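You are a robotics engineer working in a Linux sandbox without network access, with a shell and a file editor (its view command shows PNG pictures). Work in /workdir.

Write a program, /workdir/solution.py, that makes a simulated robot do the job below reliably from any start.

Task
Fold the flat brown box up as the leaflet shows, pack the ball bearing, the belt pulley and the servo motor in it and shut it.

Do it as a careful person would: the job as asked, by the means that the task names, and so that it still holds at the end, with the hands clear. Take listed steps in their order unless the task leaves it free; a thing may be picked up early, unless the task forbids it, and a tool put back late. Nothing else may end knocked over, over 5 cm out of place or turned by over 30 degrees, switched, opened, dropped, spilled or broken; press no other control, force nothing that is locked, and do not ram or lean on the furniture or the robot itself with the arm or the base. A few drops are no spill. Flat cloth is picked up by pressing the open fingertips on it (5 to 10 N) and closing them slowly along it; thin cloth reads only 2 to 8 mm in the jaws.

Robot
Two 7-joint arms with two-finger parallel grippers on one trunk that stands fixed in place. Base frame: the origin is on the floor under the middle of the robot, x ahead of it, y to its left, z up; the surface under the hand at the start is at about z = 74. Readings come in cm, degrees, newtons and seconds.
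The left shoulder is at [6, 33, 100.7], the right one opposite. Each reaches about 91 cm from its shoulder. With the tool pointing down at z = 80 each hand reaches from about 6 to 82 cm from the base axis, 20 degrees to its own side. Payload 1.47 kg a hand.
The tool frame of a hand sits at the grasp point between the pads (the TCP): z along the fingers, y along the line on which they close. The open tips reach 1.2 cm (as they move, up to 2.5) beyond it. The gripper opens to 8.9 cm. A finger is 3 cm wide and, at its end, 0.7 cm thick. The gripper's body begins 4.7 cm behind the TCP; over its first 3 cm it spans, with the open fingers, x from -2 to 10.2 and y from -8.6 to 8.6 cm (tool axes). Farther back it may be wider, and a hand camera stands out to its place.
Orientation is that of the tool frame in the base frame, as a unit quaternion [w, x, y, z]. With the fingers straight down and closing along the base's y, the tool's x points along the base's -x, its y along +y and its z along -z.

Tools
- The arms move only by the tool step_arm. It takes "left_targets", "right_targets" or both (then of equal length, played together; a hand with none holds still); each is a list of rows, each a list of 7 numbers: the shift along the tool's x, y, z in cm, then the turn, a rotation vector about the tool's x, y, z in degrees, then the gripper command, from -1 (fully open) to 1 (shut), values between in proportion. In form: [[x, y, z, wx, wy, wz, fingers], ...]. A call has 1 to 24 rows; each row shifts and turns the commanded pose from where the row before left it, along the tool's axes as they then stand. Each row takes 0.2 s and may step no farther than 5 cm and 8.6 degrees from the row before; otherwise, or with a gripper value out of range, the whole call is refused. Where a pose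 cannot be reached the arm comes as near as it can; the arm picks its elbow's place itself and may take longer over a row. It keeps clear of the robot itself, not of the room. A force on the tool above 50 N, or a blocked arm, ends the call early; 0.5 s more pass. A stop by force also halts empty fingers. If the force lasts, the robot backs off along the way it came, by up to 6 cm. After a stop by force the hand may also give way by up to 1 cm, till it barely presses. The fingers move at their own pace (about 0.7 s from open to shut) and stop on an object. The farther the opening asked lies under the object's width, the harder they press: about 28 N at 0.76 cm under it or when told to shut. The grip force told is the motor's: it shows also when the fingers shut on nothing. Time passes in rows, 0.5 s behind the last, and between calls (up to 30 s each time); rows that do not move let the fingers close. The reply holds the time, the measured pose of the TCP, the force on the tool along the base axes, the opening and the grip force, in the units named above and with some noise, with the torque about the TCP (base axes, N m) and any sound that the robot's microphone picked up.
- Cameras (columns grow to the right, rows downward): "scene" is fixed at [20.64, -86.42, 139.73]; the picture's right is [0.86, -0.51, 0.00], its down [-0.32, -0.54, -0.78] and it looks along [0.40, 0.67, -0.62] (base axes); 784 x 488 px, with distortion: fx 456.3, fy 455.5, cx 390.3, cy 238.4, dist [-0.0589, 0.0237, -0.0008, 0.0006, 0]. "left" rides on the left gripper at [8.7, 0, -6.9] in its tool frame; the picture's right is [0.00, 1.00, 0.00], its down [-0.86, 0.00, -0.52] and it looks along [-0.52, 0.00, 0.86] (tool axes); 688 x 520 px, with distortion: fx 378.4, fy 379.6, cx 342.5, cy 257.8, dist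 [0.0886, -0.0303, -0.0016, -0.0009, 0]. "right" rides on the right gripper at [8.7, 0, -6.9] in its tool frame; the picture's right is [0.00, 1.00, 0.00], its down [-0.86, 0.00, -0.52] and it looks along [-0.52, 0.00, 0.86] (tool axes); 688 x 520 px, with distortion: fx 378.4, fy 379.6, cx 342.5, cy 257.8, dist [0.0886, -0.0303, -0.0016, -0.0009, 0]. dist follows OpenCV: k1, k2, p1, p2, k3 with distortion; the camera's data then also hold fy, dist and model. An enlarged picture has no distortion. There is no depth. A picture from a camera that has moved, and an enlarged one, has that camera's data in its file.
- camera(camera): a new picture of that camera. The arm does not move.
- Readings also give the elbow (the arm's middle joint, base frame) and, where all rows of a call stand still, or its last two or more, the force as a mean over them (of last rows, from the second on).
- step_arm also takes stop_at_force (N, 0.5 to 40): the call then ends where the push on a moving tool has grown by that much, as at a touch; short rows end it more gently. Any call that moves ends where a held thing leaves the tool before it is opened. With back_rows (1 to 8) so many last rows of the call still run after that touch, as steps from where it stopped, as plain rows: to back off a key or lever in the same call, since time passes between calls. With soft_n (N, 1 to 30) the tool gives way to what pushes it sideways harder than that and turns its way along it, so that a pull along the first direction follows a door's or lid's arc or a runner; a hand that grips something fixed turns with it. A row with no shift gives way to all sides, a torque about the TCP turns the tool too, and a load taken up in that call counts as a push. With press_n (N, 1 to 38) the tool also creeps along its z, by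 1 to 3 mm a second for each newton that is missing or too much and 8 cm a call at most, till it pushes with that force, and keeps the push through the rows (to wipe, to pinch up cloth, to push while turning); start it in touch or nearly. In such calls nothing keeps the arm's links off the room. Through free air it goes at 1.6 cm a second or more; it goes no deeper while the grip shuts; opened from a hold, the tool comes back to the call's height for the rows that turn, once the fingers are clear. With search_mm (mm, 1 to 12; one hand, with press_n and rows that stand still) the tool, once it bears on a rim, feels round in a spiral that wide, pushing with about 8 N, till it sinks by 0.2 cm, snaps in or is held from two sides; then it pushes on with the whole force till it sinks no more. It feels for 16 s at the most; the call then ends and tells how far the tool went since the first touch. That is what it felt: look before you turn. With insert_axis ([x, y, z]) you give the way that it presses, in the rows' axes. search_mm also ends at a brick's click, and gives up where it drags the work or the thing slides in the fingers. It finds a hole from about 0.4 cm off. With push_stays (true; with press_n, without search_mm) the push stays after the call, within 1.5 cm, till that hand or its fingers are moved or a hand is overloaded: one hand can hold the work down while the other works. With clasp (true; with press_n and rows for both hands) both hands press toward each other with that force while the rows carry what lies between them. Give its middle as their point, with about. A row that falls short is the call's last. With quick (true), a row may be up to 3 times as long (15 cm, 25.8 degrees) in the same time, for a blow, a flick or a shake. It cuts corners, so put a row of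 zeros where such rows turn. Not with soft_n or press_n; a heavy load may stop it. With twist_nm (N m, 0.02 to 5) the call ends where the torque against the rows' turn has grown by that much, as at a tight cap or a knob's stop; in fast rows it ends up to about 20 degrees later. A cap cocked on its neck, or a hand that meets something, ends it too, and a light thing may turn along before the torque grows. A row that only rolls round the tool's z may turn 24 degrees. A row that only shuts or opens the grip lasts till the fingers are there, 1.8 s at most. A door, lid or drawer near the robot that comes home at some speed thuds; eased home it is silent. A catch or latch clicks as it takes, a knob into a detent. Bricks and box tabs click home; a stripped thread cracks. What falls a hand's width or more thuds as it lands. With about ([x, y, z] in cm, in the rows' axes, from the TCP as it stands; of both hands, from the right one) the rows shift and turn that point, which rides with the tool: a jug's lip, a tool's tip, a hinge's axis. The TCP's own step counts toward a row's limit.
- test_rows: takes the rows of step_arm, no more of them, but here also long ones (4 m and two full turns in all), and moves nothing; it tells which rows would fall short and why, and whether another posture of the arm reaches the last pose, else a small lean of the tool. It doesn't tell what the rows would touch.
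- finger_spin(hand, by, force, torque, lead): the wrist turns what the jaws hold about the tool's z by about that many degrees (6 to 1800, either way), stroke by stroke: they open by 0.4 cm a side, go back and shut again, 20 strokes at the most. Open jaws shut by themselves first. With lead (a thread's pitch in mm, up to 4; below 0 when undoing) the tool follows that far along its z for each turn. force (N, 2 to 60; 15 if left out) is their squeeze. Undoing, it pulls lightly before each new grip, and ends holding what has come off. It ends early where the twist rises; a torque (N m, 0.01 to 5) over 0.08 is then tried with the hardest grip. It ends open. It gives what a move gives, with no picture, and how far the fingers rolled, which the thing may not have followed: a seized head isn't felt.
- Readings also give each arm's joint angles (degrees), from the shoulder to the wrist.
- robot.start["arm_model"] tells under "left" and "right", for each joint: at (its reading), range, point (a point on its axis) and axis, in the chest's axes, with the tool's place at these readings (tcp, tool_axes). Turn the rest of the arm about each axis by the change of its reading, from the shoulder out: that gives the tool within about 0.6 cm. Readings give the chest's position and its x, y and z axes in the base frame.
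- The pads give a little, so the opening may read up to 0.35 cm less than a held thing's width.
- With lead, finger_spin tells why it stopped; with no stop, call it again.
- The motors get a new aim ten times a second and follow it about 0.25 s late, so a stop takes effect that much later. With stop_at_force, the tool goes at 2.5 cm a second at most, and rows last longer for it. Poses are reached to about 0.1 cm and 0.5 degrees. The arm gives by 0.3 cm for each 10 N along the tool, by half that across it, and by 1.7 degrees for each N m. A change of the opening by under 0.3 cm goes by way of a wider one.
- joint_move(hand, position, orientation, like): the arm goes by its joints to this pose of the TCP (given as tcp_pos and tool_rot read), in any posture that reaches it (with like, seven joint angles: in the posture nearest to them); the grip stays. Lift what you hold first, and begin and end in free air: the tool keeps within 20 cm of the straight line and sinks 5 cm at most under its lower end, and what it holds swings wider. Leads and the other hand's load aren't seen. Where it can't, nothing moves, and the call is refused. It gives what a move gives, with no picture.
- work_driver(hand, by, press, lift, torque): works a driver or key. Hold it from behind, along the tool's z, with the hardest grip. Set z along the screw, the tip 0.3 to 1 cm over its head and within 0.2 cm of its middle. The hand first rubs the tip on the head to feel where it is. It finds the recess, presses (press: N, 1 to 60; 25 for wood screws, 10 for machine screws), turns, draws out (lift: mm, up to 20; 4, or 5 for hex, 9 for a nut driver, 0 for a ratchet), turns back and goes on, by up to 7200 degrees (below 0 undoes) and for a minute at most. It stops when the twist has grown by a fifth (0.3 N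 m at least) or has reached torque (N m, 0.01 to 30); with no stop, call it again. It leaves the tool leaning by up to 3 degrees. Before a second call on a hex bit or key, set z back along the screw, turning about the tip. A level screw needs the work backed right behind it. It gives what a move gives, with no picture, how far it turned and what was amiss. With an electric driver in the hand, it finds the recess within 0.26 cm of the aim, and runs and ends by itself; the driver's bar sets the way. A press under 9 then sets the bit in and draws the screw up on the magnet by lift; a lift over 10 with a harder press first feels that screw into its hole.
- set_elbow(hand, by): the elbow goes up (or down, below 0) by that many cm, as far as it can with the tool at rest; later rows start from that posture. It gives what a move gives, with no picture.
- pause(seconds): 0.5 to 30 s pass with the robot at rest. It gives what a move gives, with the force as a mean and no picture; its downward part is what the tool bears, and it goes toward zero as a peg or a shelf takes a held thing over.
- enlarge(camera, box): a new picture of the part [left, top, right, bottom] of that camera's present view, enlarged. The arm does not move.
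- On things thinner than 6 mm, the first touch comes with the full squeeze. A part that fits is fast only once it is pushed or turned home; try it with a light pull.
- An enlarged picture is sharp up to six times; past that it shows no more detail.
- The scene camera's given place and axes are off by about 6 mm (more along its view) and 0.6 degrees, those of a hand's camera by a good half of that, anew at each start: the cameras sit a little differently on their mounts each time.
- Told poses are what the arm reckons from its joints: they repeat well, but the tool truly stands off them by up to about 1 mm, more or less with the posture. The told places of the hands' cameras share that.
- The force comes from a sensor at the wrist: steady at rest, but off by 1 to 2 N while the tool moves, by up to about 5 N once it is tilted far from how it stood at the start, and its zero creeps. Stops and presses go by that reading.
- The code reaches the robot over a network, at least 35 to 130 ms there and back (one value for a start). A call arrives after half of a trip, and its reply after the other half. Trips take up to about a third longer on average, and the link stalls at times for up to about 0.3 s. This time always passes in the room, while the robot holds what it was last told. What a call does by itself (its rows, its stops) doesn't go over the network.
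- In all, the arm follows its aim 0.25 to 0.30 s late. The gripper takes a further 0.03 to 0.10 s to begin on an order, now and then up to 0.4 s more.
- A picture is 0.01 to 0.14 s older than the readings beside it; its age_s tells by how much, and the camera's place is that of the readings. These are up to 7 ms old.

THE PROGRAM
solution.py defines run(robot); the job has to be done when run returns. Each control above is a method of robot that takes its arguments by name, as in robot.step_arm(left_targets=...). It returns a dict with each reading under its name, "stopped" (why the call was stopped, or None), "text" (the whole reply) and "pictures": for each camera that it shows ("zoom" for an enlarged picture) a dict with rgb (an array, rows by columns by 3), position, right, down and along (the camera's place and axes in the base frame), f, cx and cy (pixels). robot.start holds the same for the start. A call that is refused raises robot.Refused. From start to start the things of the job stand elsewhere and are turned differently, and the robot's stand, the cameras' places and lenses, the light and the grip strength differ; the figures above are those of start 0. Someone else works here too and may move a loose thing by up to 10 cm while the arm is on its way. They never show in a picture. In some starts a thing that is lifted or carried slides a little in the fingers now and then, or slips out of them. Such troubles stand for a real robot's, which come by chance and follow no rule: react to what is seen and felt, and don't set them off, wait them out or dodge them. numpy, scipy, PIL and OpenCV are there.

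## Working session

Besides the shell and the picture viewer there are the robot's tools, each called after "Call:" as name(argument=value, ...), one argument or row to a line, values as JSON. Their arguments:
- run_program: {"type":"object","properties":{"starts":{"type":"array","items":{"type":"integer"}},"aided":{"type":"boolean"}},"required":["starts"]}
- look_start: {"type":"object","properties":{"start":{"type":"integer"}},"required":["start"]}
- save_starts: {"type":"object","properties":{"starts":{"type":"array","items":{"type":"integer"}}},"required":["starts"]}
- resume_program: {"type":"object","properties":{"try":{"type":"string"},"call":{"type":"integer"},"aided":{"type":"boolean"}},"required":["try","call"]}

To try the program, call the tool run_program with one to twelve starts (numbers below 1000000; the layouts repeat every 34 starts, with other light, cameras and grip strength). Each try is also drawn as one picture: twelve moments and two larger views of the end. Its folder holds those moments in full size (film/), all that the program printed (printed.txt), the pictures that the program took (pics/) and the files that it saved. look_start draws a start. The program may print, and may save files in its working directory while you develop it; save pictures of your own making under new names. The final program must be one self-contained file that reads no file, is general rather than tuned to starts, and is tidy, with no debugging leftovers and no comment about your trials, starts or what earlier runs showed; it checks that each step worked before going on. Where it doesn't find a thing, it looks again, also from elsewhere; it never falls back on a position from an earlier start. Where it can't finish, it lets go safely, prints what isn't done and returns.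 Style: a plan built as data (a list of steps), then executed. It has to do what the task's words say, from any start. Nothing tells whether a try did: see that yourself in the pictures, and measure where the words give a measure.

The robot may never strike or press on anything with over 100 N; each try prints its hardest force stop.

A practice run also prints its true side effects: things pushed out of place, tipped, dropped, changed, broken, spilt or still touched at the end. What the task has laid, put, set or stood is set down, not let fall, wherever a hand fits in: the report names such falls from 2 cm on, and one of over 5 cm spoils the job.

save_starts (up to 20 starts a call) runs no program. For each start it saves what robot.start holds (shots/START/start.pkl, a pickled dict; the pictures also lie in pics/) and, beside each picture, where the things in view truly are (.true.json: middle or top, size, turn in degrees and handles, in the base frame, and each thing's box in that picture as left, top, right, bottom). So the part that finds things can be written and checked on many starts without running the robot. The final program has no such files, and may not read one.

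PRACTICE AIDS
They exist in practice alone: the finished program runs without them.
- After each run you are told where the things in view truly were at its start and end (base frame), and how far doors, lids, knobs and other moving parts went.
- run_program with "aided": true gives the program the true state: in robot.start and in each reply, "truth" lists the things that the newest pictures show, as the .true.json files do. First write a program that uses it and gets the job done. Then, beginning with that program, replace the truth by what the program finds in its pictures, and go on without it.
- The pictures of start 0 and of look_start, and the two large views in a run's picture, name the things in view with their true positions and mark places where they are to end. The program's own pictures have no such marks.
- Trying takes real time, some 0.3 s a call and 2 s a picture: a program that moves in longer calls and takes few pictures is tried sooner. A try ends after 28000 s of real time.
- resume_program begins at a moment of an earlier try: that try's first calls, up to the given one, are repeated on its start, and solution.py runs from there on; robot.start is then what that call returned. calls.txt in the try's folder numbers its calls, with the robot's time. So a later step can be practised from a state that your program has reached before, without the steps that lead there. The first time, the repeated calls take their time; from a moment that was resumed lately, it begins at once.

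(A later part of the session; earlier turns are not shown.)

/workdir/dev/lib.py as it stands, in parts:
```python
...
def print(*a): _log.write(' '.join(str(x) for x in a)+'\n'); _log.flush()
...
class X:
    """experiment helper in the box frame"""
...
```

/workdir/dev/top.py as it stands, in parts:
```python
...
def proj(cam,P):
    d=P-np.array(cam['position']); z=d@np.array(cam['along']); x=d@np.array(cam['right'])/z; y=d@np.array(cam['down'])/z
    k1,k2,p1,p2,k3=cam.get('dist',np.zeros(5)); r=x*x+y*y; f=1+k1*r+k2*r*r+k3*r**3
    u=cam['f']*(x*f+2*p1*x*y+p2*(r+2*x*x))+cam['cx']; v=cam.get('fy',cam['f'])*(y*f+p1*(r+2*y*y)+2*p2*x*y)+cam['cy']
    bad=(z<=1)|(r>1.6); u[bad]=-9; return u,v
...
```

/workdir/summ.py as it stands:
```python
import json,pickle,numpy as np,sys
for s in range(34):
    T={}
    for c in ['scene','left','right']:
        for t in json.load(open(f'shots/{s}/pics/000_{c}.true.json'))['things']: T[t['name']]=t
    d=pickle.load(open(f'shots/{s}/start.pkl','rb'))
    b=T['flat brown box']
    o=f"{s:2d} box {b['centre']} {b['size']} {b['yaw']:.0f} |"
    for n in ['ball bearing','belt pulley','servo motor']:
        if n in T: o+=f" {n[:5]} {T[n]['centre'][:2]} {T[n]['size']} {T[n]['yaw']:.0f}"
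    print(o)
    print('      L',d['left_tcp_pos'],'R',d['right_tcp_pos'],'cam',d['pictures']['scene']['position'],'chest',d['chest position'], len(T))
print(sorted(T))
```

```bash
cd /workdir; cat dev/e3.py; cat dev/top.py; cat dev/outline.py; ls runs/015_start33 runs/015_start33/pics; cat shots/0/pics/*scene*.true.json | head -c 5000
```

```text
def run(robot):
    x=X(robot); b=x.b; P=x.P; rep=x.rep
    DL=frame([0,0.35,-1],[1,0,0]); DR=frame([0,0,-1],[1,0,0]); Y=2
    b.go(left=[P(-6,-2,20,DL),P(-6,-2,1.5,DL)],right=[P(18,2,20,DR),P(18,2,1.0,DR)])
    r=b.go(left=P(-6,-2,-0.6,DL),step=0.15,stop_at_force=3)
    x.hold('left',22); rep('hold')
    ok=False; half=1.5
    for F,n in ((0.9,9),(1.1,9)):
        x.sync()
        b.go(right=[P(18,Y,3,DR),P(16.2+half,Y,0.5,DR)])
        r=b.go(right=P(16.2+half,Y,-0.6,DR),step=0.15,stop_at_force=3); 
        z0=x.tip('right')[2]+0.1
        b.go(right=[P(16.2+half,Y,z0+0.2,DR),P(16.2+half,Y,z0,DR)]); 
        r=b.go(right=P(15+half,Y,z0,DR),step=0.1,stop_at_force=4); rep('edge')
        x0=x.tip('right')[0]; L=x0-half-10.15
        z0-=0.1
        def at(a): 
            a=np.radians(a); return P(10.15+half+L*np.cos(a),Y,z0+L*np.sin(a),DR)
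        b.go(right=[P(x0,Y,z0-0.1,DR)]*2); z0-=0.05
        L-=F; b.go(right=[at(0)]*2); rep('pre')
        b.go(right=[at(a) for a in np.linspace(0,45,n+1)[1:]]); rep(f'arc {F} {n}')
        if x.ang('right side')>10: ok=True; break
    if not ok: return
    t=x.tip('right')
    b.go(right=[P(18,Y,t[2],DR)]); b.resync('right'); rep('released')
    x.sync(); b.go(right=P(18,Y,0.3,DR))
    def on(a,d=1.2):
        r=np.radians(a)
        if a<=90: return P(10.15+5.32*np.cos(r)+0.15*np.sin(r)+half,Y,max(0.2,0.15+5.32*np.sin(r)-0.15*np.cos(r)-d),DR)
        return P(10.15+(5.32-d)*np.cos(r)+0.15*np.sin(r)+half,Y,0.15+(5.32-d)*np.sin(r)-0.15*np.cos(r),DR)
    for top in (45,70,90,110,130,150,170):
        a0=x.ang('right side')
        b.go(right=[on(a) for a in np.linspace(a0-3,top,int((top-a0)/5)+2)]+[on(top)]*3); rep(f'top {top}'); print(b.last.get('right_mean force'))
        a1=x.ang('right side')
        b.go(right=[on(a) for a in np.linspace(top,top-10,3)]+[on(top-10)]*3); rep(f'  -10'); print(b.last.get('right_mean force'))
        b.go(right=[on(a) for a in np.linspace(top-10,max(top-50,5),8)]+[on(max(top-50,5))]*3); rep(f'  released');print(b.last.get('right_mean force'))
        if top==90: x.wait(15); rep('15s')
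import pickle,numpy as np,cv2,json
def proj(cam,P):
    d=P-np.array(cam['position']); z=d@np.array(cam['along']); x=d@np.array(cam['right'])/z; y=d@np.array(cam['down'])/z
    k1,k2,p1,p2,k3=cam.get('dist',np.zeros(5)); r=x*x+y*y; f=1+k1*r+k2*r*r+k3*r**3
    u=cam['f']*(x*f+2*p1*x*y+p2*(r+2*x*x))+cam['cx']; v=cam.get('fy',cam['f'])*(y*f+p1*(r+2*y*y)+2*p2*x*y)+cam['cy']
    bad=(z<=1)|(r>1.6); u[bad]=-9; return u,v
def top(cam,x0=25,x1=105,y0=-75,y1=45,s=2.5,z=74):
    X,Y=np.meshgrid(np.arange(x1,x0,-1/s),np.arange(y1,y0,-1/s),indexing='ij')
    u,v=proj(cam,np.stack([X,Y,0*X+z],-1))
    return cv2.remap(cam['rgb'],u.astype('f4'),v.astype('f4'),cv2.INTER_LINEAR)
if __name__=='__main__':
    T=[]
    for s in range(35):
        d=pickle.load(open(f'shots/{s%34}/start.pkl','rb')); im=top(d['pictures']['scene'])
        for x in (40,60,80,100): cv2.line(im,(0,int((105-x)*2.5)),(6,int((105-x)*2.5)),(255,0,0),2)
        cv2.line(im,(112,190),(112,200),(255,0,0),2)
        cv2.putText(im,str(s),(8,14),0,0.5,(255,0,0),1); T.append(im)
    cv2.imwrite('v/a.png',np.vstack([np.hstack(T[i*5:i*5+5]) for i in range(7)])[:,:,::-1])
import sys; sys.path.insert(0,'dev')
from top import *
s=24; X,Y=np.meshgrid(np.arange(-17,17,1/s)+.5/s,np.arange(-22,37,1/s)+.5/s,indexing='ij')
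ims=[]
for st in range(34):
    d=pickle.load(open(f'shots/{st}/start.pkl','rb'))
    for c in ('right','left','scene'):
        T={t['name']:t for t in json.load(open(f'shots/{st}/pics/000_{c}.true.json'))['things']}
        if 'flat brown box' not in T: continue
        b=T['flat brown box']; ax=np.array(T['flat brown box right side']['axis']) if 'flat brown box right side' in T else None
        a=np.radians(b['yaw'])
        P=np.stack([b['centre'][0]+X*np.cos(a)-Y*np.sin(a),b['centre'][1]+X*np.sin(a)+Y*np.cos(a),0*X+74.3],-1)
        u,v=proj(d['pictures'][c],P)
        im=cv2.remap(d['pictures'][c]['rgb'],u.astype('f4'),v.astype('f4'),cv2.INTER_CUBIC)
        ims.append((st,c,im))
pickle.dump([i for i in ims if i[1]=='right' and i[0] in (4,7,8,13,17,18,27,33,2,20)],open('v/ims.pkl','wb'))
best=sorted(ims,key=lambda i:-(i[1]=='right')*(i[2].max(-1)>60).mean())[:6]
print([(b[0],b[1]) for b in best])
im=best[0][2].copy()
for x in range(-16,17,2):
    cv2.line(im,(0,(x+17)*s),(12,(x+17)*s),(255,0,0),1); cv2.putText(im,str(x),(14,(x+17)*s+4),0,0.4,(255,0,0),1)
for y in range(-20,37,2):
    cv2.line(im,((y+22)*s,0),((y+22)*s,12),(255,0,0),1); cv2.putText(im,str(y),((y+22)*s-6,24),0,0.4,(255,0,0),1)
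cv2.imwrite('v/a.png',im[:,:,::-1])
runs/015_start33:
calls.txt
film
film.png
log.txt
pics
printed.txt
solution.py

runs/015_start33/pics:
000_left.json
000_left.png
000_right.json
000_right.png
000_scene.json
000_scene.png
003_right.json
003_right.png
006_right.json
006_right.png
008_right.json
008_right.png
010_right.json
010_right.png
013_right.json
013_right.png
015_right.json
015_right.png
017_right.json
017_right.png
020_right.json
020_right.png
{"time_s": 0.0, "things": [{"name": "flat brown box", "centre": [58.8, -23.9, 74.1], "size": [20.3, 17.3, 0.3], "yaw": 151.0, "tilt": 0, "foot_top_z": [74.0, 74.3], "box": [349, 237, 451, 292]}, {"name": "ball bearing", "centre": [48.9, 8.5, 74.9], "size": [4.7, 4.7, 1.8], "yaw": 164.0, "tilt": 0, "foot_top_z": [74.0, 75.8], "box": [291, 193, 309, 208]}, {"name": "flat brown box inside", "top": [58.7, -24.0, 74.3], "size": [17.6, 13.6], "yaw": 151.0}, {"name": "belt pulley", "centre": [73.1, -1.6, 74.9], "size": [4.4, 4.4, 1.9], "yaw": -105.0, "tilt": 0, "foot_top_z": [74.0, 75.9], "box": [393, 187, 409, 201]}, {"name": "servo motor", "centre": [74.2, 17.6, 74.9], "size": [5.4, 4.2, 1.9], "yaw": 165.0, "tilt": 0, "foot_top_z": [74.0, 75.9], "box": [361, 153, 380, 166]}, {"name": "flat brown box right back ear", "centre": [42.2, -27.4, 74.1], "handles": [[41.4, -29.6, 74.1]], "moves": "turns", "axis": [-0.87, 0.49, 0.0], "pivot": [43.5, -24.8, 74.1], "now": 0.0, "shut_open": [90.0, 0.0], "box": [323, 290, 348, 313]}, {"name": "flat brown box right side", "centre": [47.7, -17.6, 74.1], "moves": "turns", "axis": [0.49, 0.87, 0.0], "pivot": [50.0, -18.9, 74.1], "now": 0.0, "shut_open": [90.0, 0.0], "box": [324, 238, 353, 291]}, {"name": "flat brown box back wall", "centre": [53.3, -33.7, 74.1], "moves": "turns", "axis": [-0.87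, 0.49, 0.0], "pivot": [54.6, -31.4, 74.1], "now": -0.0, "shut_open": [90.0, 0.0], "box": [348, 289, 453, 311]}, {"name": "flat brown box right lid wing", "centre": [37.6, -37.7, 74.1], "handles": [[35.5, -38.0, 74.1]], "moves": "turns", "axis": [0.49, 0.87, 0.0], "pivot": [39.5, -38.4, 74.1], "now": 0.0, "shut_open": [90.0, 0.0], "box": [320, 313, 351, 380]}, {"name": "flat brown box lid", "centre": [48.0, -43.1, 74.1], "moves": "turns", "axis": [-0.87, 0.49, 0.0], "pivot": [52.0, -36.0, 74.1], "now": -0.0, "shut_open": [90.0, 0.0], "box": [345, 309, 463, 385]}, {"name": "flat brown box right front ear", "centre": [53.2, -7.8, 74.1], "handles": [[54.7, -6.0, 74.1]], "moves": "turns", "axis": [0.87, -0.49, 0.0], "pivot": [51.7, -10.3, 74.1], "now": -0.0, "shut_open": [90.0, 0.0], "box": [332, 223, 353, 238]}, {"name": "flat brown box front wall", "centre": [64.4, -14.0, 74.1], "moves": "turns", "axis": [0.87, -0.49, 0.0], "pivot": [63.1, -16.3, 74.1], "now": -0.0, "shut_open": [90.0, 0.0], "box": [353, 222, 441, 238]}, {"name": "flat brown box left back ear", "centre": [64.5, -40.0, 74.1], "handles": [[62.4, -41.4, 74.1]], "moves": "turns", "axis": [-0.87, 0.49, 0.0], "pivot": [66.0, -37.4, 74.1], "now": 0.0, "shut_open": [90.0, 0.0], "box": [451, 287, 478, 311]}, {"name": "flat brown box wall top", "centre": [65.8, -11.4, 74.1], "moves": "turns", "axis": [0.87, -0.49, 0.0], "pivot": [65.7, -11.7, 74.1], "now": -0.0, "shut_open": [90.0, 0.0], "box": [356, 221, 438, 224]}, {"name": "flat brown box lid flap", "centre": [42.9, -52.2, 74.1], "handles": [[42.2, -53.5, 74.1]], "moves": "turns", "axis": [-0.87, 0.49, 0.0], "pivot": [44.0, -50.2, 74.1], "now": 0.0, "shut_open": [90.0, 0.0], "box": [349, 381, 460, 408]}, {"name": "flat brown box left side", "centre": [70.0, -30.2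, 74.1], "moves": "turns", "axis": [-0.49, -0.87, 0.0], "pivot": [67.7, -28.8, 74.1], "now": -0.0, "shut_open": [90.0, 0.0], "box": [441, 237, 476, 289]}]}
```

View /workdir/start0/pics/000_scene.png

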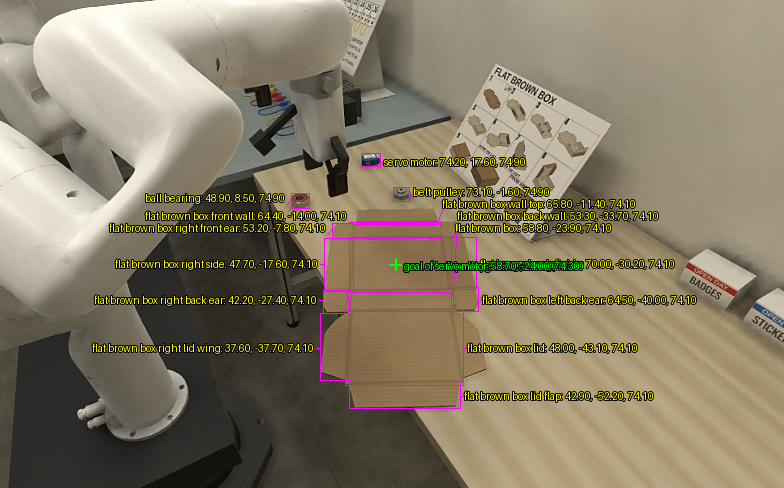

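```bash
cd /workdir; cat dev/e5.py; cat runs/015_start33/log.txt; cat runs/015_start33/pics/003_right.json; cat runs/015_start33/printed.txt | head -50; ls runs/*/pics | grep -i zoom | head
```

```text
def run(robot):
    x=X(robot); b=x.b; P=x.P
    D=frame([0,0,-1],[1,0,0])@rv([0,-20,0])
    b.go(left=(np.array([40,35,105.]),b.cmd['left'][1],-1))
    for y in (-13,2,16,28):
        for xx in (7,-7):
            R=x.B@frame([0,0,-1],[1,0,0])@rv([0,12,0])
            cam=R@np.array([8.7,0,-6.9]); al=R@np.array([-0.52,0,0.86]); up=R@np.array([-0.86,0,-0.52])
            tgt=x.c+x.B@np.array([xx,y,0.]); p=tgt-24*unit(al-0.25*up)-cam
            b.go(right=[(p,R,-1.0)]*3); b.look('right')
  REACH ['right hand out of reach, approached as far as the arm can: row 4 (row 4: the arm is stretched; short by 1.7 cm and 0.0 degrees)']
{"position": [42.31, 6.98, 97.84], "right": [-0.0341, 0.9994, -0.001], "down": [0.944, 0.0326, 0.3284], "along": [0.3282, 0.0103, -0.9446], "f": 378.4, "cx": 342.5, "cy": 257.8, "fy": 379.6, "dist": [0.0886, -0.0303, -0.0016, -0.0009, 0], "model": "radial", "age_s": 0.048}001_zoom.json
001_zoom.png
002_zoom.json
002_zoom.png
003_zoom.json
003_zoom.png
004_zoom.json
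004_zoom.png
005_zoom.json
005_zoom.png
```

```bash
cd /workdir; cat > dev/o2.py <<'E'
import sys; sys.path.insert(0,'dev')
from top import *
import glob
T={t['name']:t for t in json.load(open('shots/33/pics/000_scene.true.json'))['things']}
b=T['flat brown box']; print(b)
s=24; X,Y=np.meshgrid(np.arange(-17,17,1/s)+.5/s,np.arange(-22,37,1/s)+.5/s,indexing='ij')
a=np.radians(b['yaw'])
P=np.stack([b['centre'][0]+X*np.cos(a)-Y*np.sin(a),b['centre'][1]+X*np.sin(a)+Y*np.cos(a),0*X+74.3],-1)
out=np.zeros(X.shape+(3,),'u1'); best=np.full(X.shape,1e9)
for f in sorted(glob.glob('runs/015_start33/pics/0*_right.json'))[1:]:
    c=json.load(open(f)); im=cv2.imread(f[:-4]+'png')
    u,v=proj(c,P); r=cv2.remap(im,u.astype('f4'),v.astype('f4'),cv2.INTER_CUBIC)
    d=np.hypot(u-344,v-180); d[(u<2)|(u>685)|(v<2)|(v>330)]=1e9
    m=d<best; out[m]=r[m]; best[m]=d[m]
im=out
for x in range(-16,17,2):
    cv2.line(im,(0,(x+17)*s),(12,(x+17)*s),(255,0,0),1); cv2.putText(im,str(x),(14,(x+17)*s+4),0,0.4,(255,0,0),1)
for y in range(-20,37,2):
    cv2.line(im,((y+22)*s,0),((y+22)*s,12),(255,0,0),1); cv2.putText(im,str(y),((y+22)*s-6,24),0,0.4,(255,0,0),1)
cv2.imwrite('v/a.png',im)
E
python dev/o2.py; ls runs/*/pics/*zoom.png
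```

```text
{'name': 'flat brown box', 'centre': [51.9, -5.7, 74.1], 'size': [20.3, 17.3, 0.3], 'yaw': -178.0, 'tilt': 0, 'foot_top_z': [74.0, 74.3], 'box': [330, 204, 456, 283]}
runs/003_start3/pics/001_zoom.png
runs/003_start3/pics/002_zoom.png
runs/003_start3/pics/003_zoom.png
runs/003_start3/pics/004_zoom.png
runs/003_start3/pics/005_zoom.png
runs/003_start3/pics/006_zoom.png
runs/003_start3/pics/007_zoom.png
runs/004_start3/pics/001_zoom.png
runs/004_start3/pics/002_zoom.png
runs/004_start3/pics/003_zoom.png
runs/004_start3/pics/004_zoom.png
runs/004_start3/pics/005_zoom.png
runs/004_start3/pics/006_zoom.png
runs/004_start3/pics/007_zoom.png
runs/004_start3/pics/008_zoom.png
runs/004_start3/pics/009_zoom.png
```

View /workdir/v/a.png

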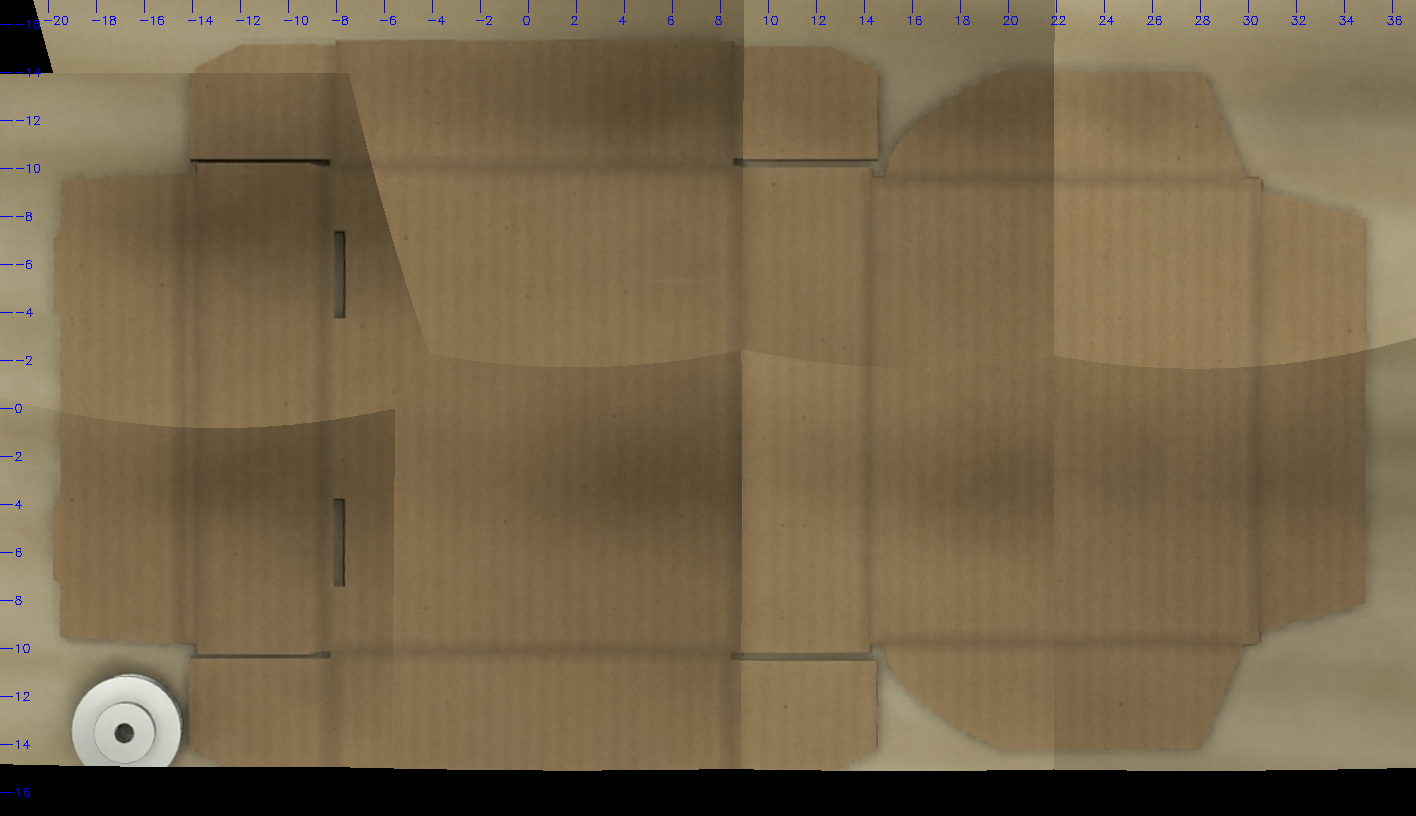

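```bash
cd /workdir; python - <<'E'
import cv2,glob,numpy as np
fs=sorted(glob.glob('runs/004_start3/pics/*zoom.png'))
ims=[cv2.resize(cv2.imread(f),(420,320)) for f in fs]
print([cv2.imread(f).shape for f in fs])
cv2.imwrite('v/a.png',np.vstack([np.hstack(ims[i*3:i*3+3]) for i in range(3)]))
E
python summ.py
```

```text
[(488, 784, 3), (488, 784, 3), (488, 784, 3), (488, 784, 3), (488, 784, 3), (488, 784, 3), (488, 784, 3), (488, 784, 3), (488, 784, 3)]
 0 box [58.8, -23.9, 74.1] [20.3, 17.3, 0.3] 151 | ball  [48.9, 8.5] [4.7, 4.7, 1.8] 164 belt  [73.1, -1.6] [4.4, 4.4, 1.9] -105 servo [74.2, 17.6] [5.4, 4.2, 1.9] 165
      L [44.29, 13.4, 102.53] R [43.51, -25.6, 101.71] cam [ 20.64 -86.42 139.73] chest [0.01, -0.0, 100.7] 16
 1 box [55.8, -27.1, 74.1] [20.3, 17.3, 0.3] -176 | ball  [46.9, 18.7] [4.7, 4.7, 1.8] -112 belt  [60.0, 9.9] [4.4, 4.4, 1.9] 75 servo [77.6, 13.3] [5.4, 4.2, 1.9] -85
      L [44.09, 14.02, 106.16] R [55.91, -31.35, 102.74] cam [  4.33  42.64 195.48] chest [0.01, -0.0, 100.69] 16
 2 box [52.3, -8.1, 74.1] [20.3, 17.3, 0.3] 173 | ball  [73.5, 21.7] [4.7, 4.7, 1.8] -151 belt  [72.2, 6.5] [4.4, 4.4, 1.9] 48 servo [64.5, 23.9] [5.4, 4.2, 1.9] 36
      L [54.76, 32.06, 97.87] R [42.58, -18.2, 104.83] cam [ 44.39 -74.08 144.37] chest [-0.01, 0.01, 100.68] 16
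 3 box [48.8, 6.3, 74.1] [20.3, 17.3, 0.3] 140 | ball  [71.7, 21.0] [4.7, 4.7, 1.8] -12 belt  [46.1, 30.3] [4.4, 4.4, 1.9] -75 servo [38.4, 26.1] [5.4, 4.2, 1.9] -154
      L [37.62, 26.97, 108.28] R [38.48, -7.22, 106.94] cam [ 11.53  71.69 134.17] chest [0.02, -0.02, 100.72] 16
 4 box [57.1, -11.5, 74.1] [20.3, 17.3, 0.3] 176 | ball  [64.2, 15.6] [4.7, 4.7, 1.8] -74 belt  [65.1, 25.3] [4.4, 4.4, 1.9] 76 servo [56.3, 15.7] [5.4, 4.2, 1.9] 77
      L [41.24, 21.14, 108.2] R [50.34, -18.81, 97.81] cam [ 40.62 -80.64 138.92] chest [0.0, 0.0, 100.69] 16
 5 box [49.1, -13.9, 74.1] [20.3, 17.3, 0.3] -153 | ball  [47.6, 14.1] [4.7, 4.7, 1.8] 41 belt  [46.4, 21.8] [4.4, 4.4, 1.9] -112 servo [70.3, 11.8] [5.4, 4.2, 1.9] 120
      L [41.1, 21.2, 108.15] R [51.5, -16.57, 97.37] cam [ 36.73  50.11 157.13] chest [-0.01, -0.0, 100.68] 16
 6 box [62.6, -17.9, 74.1] [20.3, 17.3, 0.3] 159 | ball  [53.2, 5.1] [4.7, 4.7, 1.8] -88 belt  [60.4, 23.0] [4.4, 4.4, 1.9] 95 servo [62.7, 12.1] [5.4, 4.2, 1.9] 19
      L [47.11, 22.85, 99.21] R [43.71, -24.13, 106.04] cam [ 34.2  -79.08 145.5 ] chest [-0.01, 0.01, 100.7] 16
 7 box [58.9, -12.3, 74.1] [20.3, 17.3, 0.3] 164 | ball  [52.4, 17.7] [4.7, 4.7, 1.8] -87 belt  [60.1, 30.5] [4.4, 4.4, 1.9] -112 servo [71.1, 21.1] [5.4, 4.2, 1.9] -98
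      L [56.56, 31.42, 100.47] R [44.24, -13.61, 102.7] cam [ 43.84 -77.28 146.33] chest [0.0, -0.01, 100.7] 16
 8 box [55.5, -14.2, 74.1] [20.3, 17.3, 0.3] 163 | ball  [65.0, 14.2] [4.7, 4.7, 1.8] 16 belt  [48.0, 23.5] [4.4, 4.4, 1.9] 28 servo [39.5, 6.2] [5.4, 4.2, 1.9] 67
      L [42.09, 19.29, 103.77] R [49.96, -20.84, 98.62] cam [ 41.41 -71.98 154.07] chest [-0.0, -0.01, 100.69] 16
 9 box [61.6, -28.5, 74.1] [20.3, 17.3, 0.3] 169 | ball  [47.9, 4.5] [4.7, 4.7, 1.8] 59 belt  [74.6, -3.3] [4.4, 4.4, 1.9] 158 servo [45.0, -9.3] [5.4, 4.2, 1.9] 97
      L [45.78, 6.91, 99.03] R [48.2, -41.52, 104.08] cam [ 37.24 -94.54 148.34] chest [0.01, -0.0, 100.7] 16
10 box [48.0, -6.3, 74.1] [20.3, 17.3, 0.3] 165 | ball  [37.7, 19.7] [4.7, 4.7, 1.8] -92 belt  [55.7, 17.9] [4.4, 4.4, 1.9] -55 servo [64.8, 21.0] [5.4, 4.2, 1.9] 146
      L [46.63, 28.42, 102.95] R [44.57, -12.62, 105.37] cam [ 13.01 -73.98 142.42] chest [-0.01, 0.0, 100.7] 16
11 box [61.7, -14.3, 74.1] [20.3, 17.3, 0.3] -168 | ball  [82.3, 14.5] [4.7, 4.7, 1.8] 50 belt  [44.3, 8.3] [4.4, 4.4, 1.9] 77 servo [50.7, 21.5] [5.4, 4.2, 1.9] 159
      L [43.34, 16.18, 99.37] R [43.21, -16.73, 106.07] cam [ 36.36 -89.67 137.13] chest [-0.01, 0.01, 100.7] 16
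12 box [61.0, -13.4, 74.1] [20.3, 17.3, 0.3] -150 | ball  [52.6, 11.0] [4.7, 4.7, 1.8] 67 belt  [58.7, 18.4] [4.4, 4.4, 1.9] -75 servo [75.7, 24.2] [5.4, 4.2, 1.9] 61
      L [56.11, 32.31, 101.7] R [42.86, -17.52, 106.86] cam [  -8.27 -102.    153.45] chest [0.01, -0.01, 100.7] 15
13 box [55.6, -9.2, 74.1] [20.3, 17.3, 0.3] -161 | ball  [48.8, 21.5] [4.7, 4.7, 1.8] 22 belt  [64.5, 21.6] [4.4, 4.4, 1.9] 125 servo [55.8, 22.9] [5.4, 4.2, 1.9] 88
      L [48.65, 22.26, 100.64] R [44.43, -12.97, 102.65] cam [ 15.4  -75.19 192.2 ] chest [0.01, -0.01, 100.7] 16
14 box [61.7, -18.1, 74.1] [20.3, 17.3, 0.3] 176 | ball  [65.8, 26.4] [4.7, 4.7, 1.8] 0 belt  [61.1, 13.3] [4.4, 4.4, 1.9] -143 servo [70.9, 10.0] [5.4, 4.2, 1.9] -163
      L [42.77, 17.43, 104.91] R [43.3, -16.35, 106.61] cam [ 21.51  93.71 215.7 ] chest [-0.0, -0.0, 100.7] 14
15 box [55.0, -31.3, 74.1] [20.3, 17.3, 0.3] -165 | ball  [41.4, 2.2] [4.7, 4.7, 1.8] 178 belt  [56.1, 2.6] [4.4, 4.4, 1.9] -135 servo [50.6, -4.6] [5.4, 4.2, 1.9] 169
      L [45.62, 8.07, 99.71] R [38.47, -36.42, 108.18] cam [  21.5  -104.93  138.06] chest [-0.0, 0.02, 100.71] 16
16 box [56.2, -25.4, 74.1] [20.3, 17.3, 0.3] -169 | ball  [64.5, 20.1] [4.7, 4.7, 1.8] -42 belt  [77.2, 25.0] [4.4, 4.4, 1.9] -141 servo [74.0, -4.9] [5.4, 4.2, 1.9] -159
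      L [48.56, 10.23, 103.65] R [44.38, -22.09, 108.24] cam [  12.38 -118.49  156.87] chest [0.01, 0.0, 100.69] 16
17 box [56.3, -11.8, 74.1] [20.3, 17.3, 0.3] -174 | ball  [56.7, 18.3] [4.7, 4.7, 1.8] -42 belt  [76.6, -3.2] [4.4, 4.4, 1.9] 84 servo [72.4, 9.5] [5.4, 4.2, 1.9] 149
      L [36.71, 13.7, 107.96] R [40.58, -22.27, 106.12] cam [ 46.14 -85.47 135.12] chest [0.02, 0.01, 100.7] 16
18 box [52.5, -12.3, 74.1] [20.3, 17.3, 0.3] 175 | ball  [53.0, 31.9] [4.7, 4.7, 1.8] 129 belt  [67.0, 19.0] [4.4, 4.4, 1.9] 168 servo [44.2, 19.6] [5.4, 4.2, 1.9] 142
      L [39.77, 23.72, 104.89] R [37.88, -10.12, 107.81] cam [ 14.32 -68.43 147.62] chest [0.02, 0.01, 100.7] 16
19 box [55.6, -11.2, 74.1] [20.3, 17.3, 0.3] 170 | ball  [45.3, 16.9] [4.7, 4.7, 1.8] 165 belt  [69.3, 19.2] [4.4, 4.4, 1.9] 72 servo [38.4, 2.7] [5.4, 4.2, 1.9] 171
      L [42.77, 17.66, 102.87] R [36.32, -14.65, 108.04] cam [ 24.49 -79.57 144.13] chest [0.01, -0.01, 100.7] 15
20 box [52.1, -4.9, 74.1] [20.3, 17.3, 0.3] -169 | ball  [45.6, 31.4] [4.7, 4.7, 1.8] -138 belt  [61.4, 25.9] [4.4, 4.4, 1.9] -3 servo [42.8, 21.8] [5.4, 4.2, 1.9] -125
      L [40.73, 34.62, 104.96] R [45.16, -10.45, 101.65] cam [  9.17  48.04 157.01] chest [-0.01, 0.01, 100.7] 16
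21 box [65.5, -15.4, 74.1] [20.3, 17.3, 0.3] 162 | ball  [62.2, 8.6] [4.7, 4.7, 1.8] 17 belt  [69.8, 11.7] [4.4, 4.4, 1.9] 42 servo [53.3, 11.2] [5.4, 4.2, 1.9] 61
      L [42.9, 17.43, 101.57] R [42.3, -18.83, 105.37] cam [ 28.25 -86.35 134.34] chest [-0.01, -0.0, 100.71] 15
22 box [48.6, -11.9, 74.1] [20.3, 17.3, 0.3] 159 | ball  [46.5, 25.1] [4.7, 4.7, 1.8] -44 belt  [39.7, 16.9] [4.4, 4.4, 1.9] -12 servo [53.6, 14.0] [5.4, 4.2, 1.9] 106
      L [41.72, 20.01, 108.08] R [44.16, -13.94, 104.74] cam [ 47.16  53.51 162.09] chest [-0.0, 0.02, 100.7] 16
23 box [57.1, -11.9, 74.1] [20.3, 17.3, 0.3] 159 | ball  [77.7, 15.3] [4.7, 4.7, 1.8] 129 belt  [56.7, 20.3] [4.4, 4.4, 1.9] 63 servo [44.6, 14.4] [5.4, 4.2, 1.9] -46
      L [43.2, 16.65, 99.68] R [37.41, -11.54, 106.9] cam [ 19.41 -82.52 137.84] chest [-0.0, 0.0, 100.7] 14
24 box [59.2, -23.4, 74.1] [20.3, 17.3, 0.3] 172 | ball  [51.7, 17.1] [4.7, 4.7, 1.8] -154 belt  [44.7, 7.1] [4.4, 4.4, 1.9] 70 servo [59.7, 10.6] [5.4, 4.2, 1.9] 72
      L [44.72, 11.94, 97.86] R [42.12, -19.13, 104.14] cam [ 34.9   70.91 180.  ] chest [0.01, 0.03, 100.69] 16
25 box [60.9, 4.2, 74.2] [20.3, 17.3, 0.3] 144 | ball  [45.0, 24.0] [4.7, 4.7, 1.8] 125 belt  [74.0, 32.3] [4.4, 4.4, 1.9] 33 servo [58.0, 33.3] [5.4, 4.2, 1.9] 171
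      L [45.79, 38.9, 99.4] R [52.4, -10.24, 99.51] cam [ 27.58  79.42 181.69] chest [0.01, 0.01, 100.69] 16
26 box [63.7, -32.7, 74.1] [20.3, 17.3, 0.3] 155 | ball  [50.5, 3.6] [4.7, 4.7, 1.8] -140 belt  [61.3, 9.5] [4.4, 4.4, 1.9] -146 servo [73.6, -0.1] [5.4, 4.2, 1.9] 69
      L [45.33, 9.23, 99.1] R [45.28, -29.94, 103.58] cam [ 39.53 -90.3  152.31] chest [-0.01, -0.01, 100.68] 16
27 box [51.0, -12.5, 74.1] [20.3, 17.3, 0.3] -176 | ball  [63.2, 18.8] [4.7, 4.7, 1.8] 99 belt  [65.4, 27.9] [4.4, 4.4, 1.9] -109 servo [44.2, 19.4] [5.4, 4.2, 1.9] -26
      L [42.3, 18.79, 105.75] R [43.94, -14.62, 105.98] cam [ 18.31 -56.95 163.08] chest [-0.0, 0.01, 100.69] 16
28 box [47.3, -15.9, 74.1] [20.3, 17.3, 0.3] 170 | ball  [48.2, 11.5] [4.7, 4.7, 1.8] -48 belt  [54.2, 18.7] [4.4, 4.4, 1.9] 175 servo [39.6, 19.3] [5.4, 4.2, 1.9] 148
      L [41.2, 21.12, 108.12] R [52.89, -23.17, 99.12] cam [ 18.43  84.19 229.54] chest [0.0, -0.01, 100.69] 16
29 box [55.5, -12.7, 74.1] [20.3, 17.3, 0.3] 158 | ball  [63.2, 16.9] [4.7, 4.7, 1.8] 20 belt  [53.2, 16.3] [4.4, 4.4, 1.9] 87 servo [41.7, 16.4] [5.4, 4.2, 1.9] 170
      L [43.15, 16.68, 101.66] R [43.43, -15.96, 102.0] cam [ 21.42 -86.83 141.02] chest [-0.0, -0.0, 100.69] 16
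30 box [59.0, -8.6, 74.1] [20.3, 17.3, 0.3] 152 | ball  [50.8, 26.8] [4.7, 4.7, 1.8] 87 belt  [64.0, 18.9] [4.4, 4.4, 1.9] 65 servo [74.2, 10.8] [5.4, 4.2, 1.9] -25
      L [46.48, 26.32, 101.68] R [44.94, -11.04, 98.38] cam [  2.95 -64.14 141.23] chest [-0.01, 0.02, 100.71] 16
31 box [60.5, -13.0, 74.1] [20.3, 17.3, 0.3] -170 | ball  [49.2, 11.0] [4.7, 4.7, 1.8] -87 belt  [65.5, 12.9] [4.4, 4.4, 1.9] 169 servo [66.2, 22.6] [5.4, 4.2, 1.9] 113
      L [46.61, 20.09, 99.16] R [41.85, -19.73, 100.99] cam [ 33.56 -59.55 164.71] chest [-0.0, -0.0, 100.69] 16
32 box [58.4, -24.6, 74.1] [20.3, 17.3, 0.3] -158 | ball  [74.6, 0.8] [4.7, 4.7, 1.8] -84 belt  [56.1, 8.8] [4.4, 4.4, 1.9] 112 servo [42.9, 8.2] [5.4, 4.2, 1.9] 46
      L [44.23, 13.5, 100.63] R [47.08, -25.16, 99.63] cam [  2.61 -88.14 138.99] chest [-0.01, 0.02, 100.7] 16
33 box [51.9, -5.7, 74.1] [20.3, 17.3, 0.3] -178 | ball  [52.3, 27.3] [4.7, 4.7, 1.8] -26 belt  [38.0, 10.6] [4.4, 4.4, 1.9] 73 servo [62.3, 21.6] [5.4, 4.2, 1.9] 162
      L [39.16, 24.64, 108.12] R [44.72, -12.01, 99.28] cam [ 40.21  66.17 142.82] chest [-0.01, -0.01, 100.7] 16
['ball bearing', 'belt pulley', 'flat brown box', 'flat brown box back wall', 'flat brown box front wall', 'flat brown box inner wall', 'flat brown box inside', 'flat brown box left back ear', 'flat brown box left side', 'flat brown box lid', 'flat brown box right back ear', 'flat brown box right front ear', 'flat brown box right lid wing', 'flat brown box right side', 'flat brown box wall top', 'servo motor']
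```

View /workdir/v/a.png

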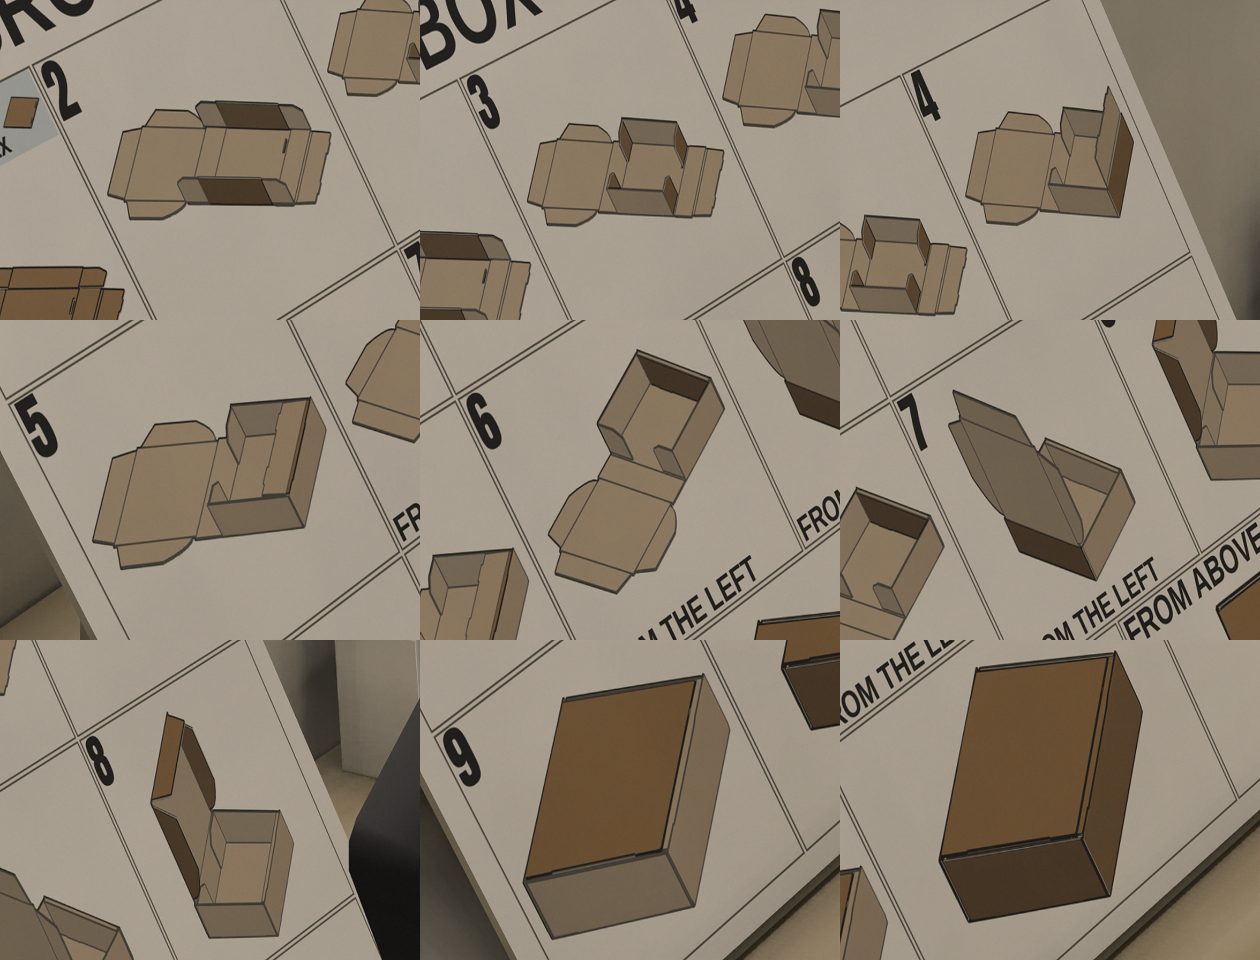

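```bash
cd /workdir; python - <<'E'
import pickle,json,numpy as np,sys
sys.path.insert(0,'dev')
d=pickle.load(open('shots/0/start.pkl','rb'))
print([k for k in d])
print(json.dumps(d['arm_model'])[:3000])
E
python dev/top.py
```

```text
['stopped', 'text', 'time', 'left_tcp_pos', 'left_tool_rot', 'left_wrist_force', 'left_wrist_torque', 'left_width', 'left_finger_force', 'left_joint angles', 'left_elbow', 'right_tcp_pos', 'right_tool_rot', 'right_wrist_force', 'right_wrist_torque', 'right_width', 'right_finger_force', 'right_joint angles', 'right_elbow', 'chest position', 'chest axes', 'pictures', 'arm_model']
{"left": {"at": [47.03, -9.78, -18.43, 117.27, -3.21, 72.05, -150.12], "range": [[-175.0, 175.0], [-116.0, 118.0], [-175.0, 175.0], [-3.0, 181.0], [-175.0, 175.0], [-95.0, 178.0], [-175.0, 175.0]], "point": [[6.0, 33.0, 0.0], [6.0, 33.0, 0.0], [2.61, 36.64, 28.87], [7.17, 34.18, 29.72], [37.71, 17.16, 26.52], [37.71, 17.16, 26.52], [44.3, 13.37, 16.82]], "axis": [[0.0, 0.0, -1.0], [0.7317, 0.6816, 0.0], [0.1158, -0.1243, -0.9855], [0.4818, 0.8746, -0.0537], [-0.8251, 0.4735, 0.3083], [0.4976, 0.8674, -0.0005], [0.0003, 0.0004, 1.0]], "slides": [false, false, false, false, false, false, false], "tcp": [44.3, 13.37, 1.84], "tool_axes": [[-1.0, -0.0007, 0.0003], [-0.0007, 1.0, -0.0004], [-0.0003, -0.0004, -1.0]]}, "right": {"at": [86.54, -42.65, -57.15, 124.88, -34.94, 83.2, -137.56], "range": [[-175.0, 175.0], [-116.0, 118.0], [-175.0, 175.0], [-3.0, 181.0], [-175.0, 175.0], [-95.0, 178.0], [-175.0, 175.0]], "point": [[6.0, -33.0, 0.0], [6.0, -33.0, 0.0], [4.8, -52.82, 21.55], [9.33, -50.99, 23.48], [37.93, -30.74, 25.7], [37.93, -30.74, 25.7], [43.52, -25.6, 16.0]], "axis": [[0.0, 0.0, 1.0], [-0.9982, 0.0604, 0.0], [-0.0409, -0.6763, 0.7355], [-0.5041, 0.6495, 0.5692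], [0.7311, 0.6718, -0.1191], [-0.6766, 0.7364, 0.0007], [-0.0011, 0.0, -1.0]], "slides": [false, false, false, false, false, false, false], "tcp": [43.5, -25.6, 1.02], "tool_axes": [[-1.0, -0.0024, 0.0011], [-0.0024, 1.0, 0.0], [-0.0011, 0.0, -1.0]]}}
```

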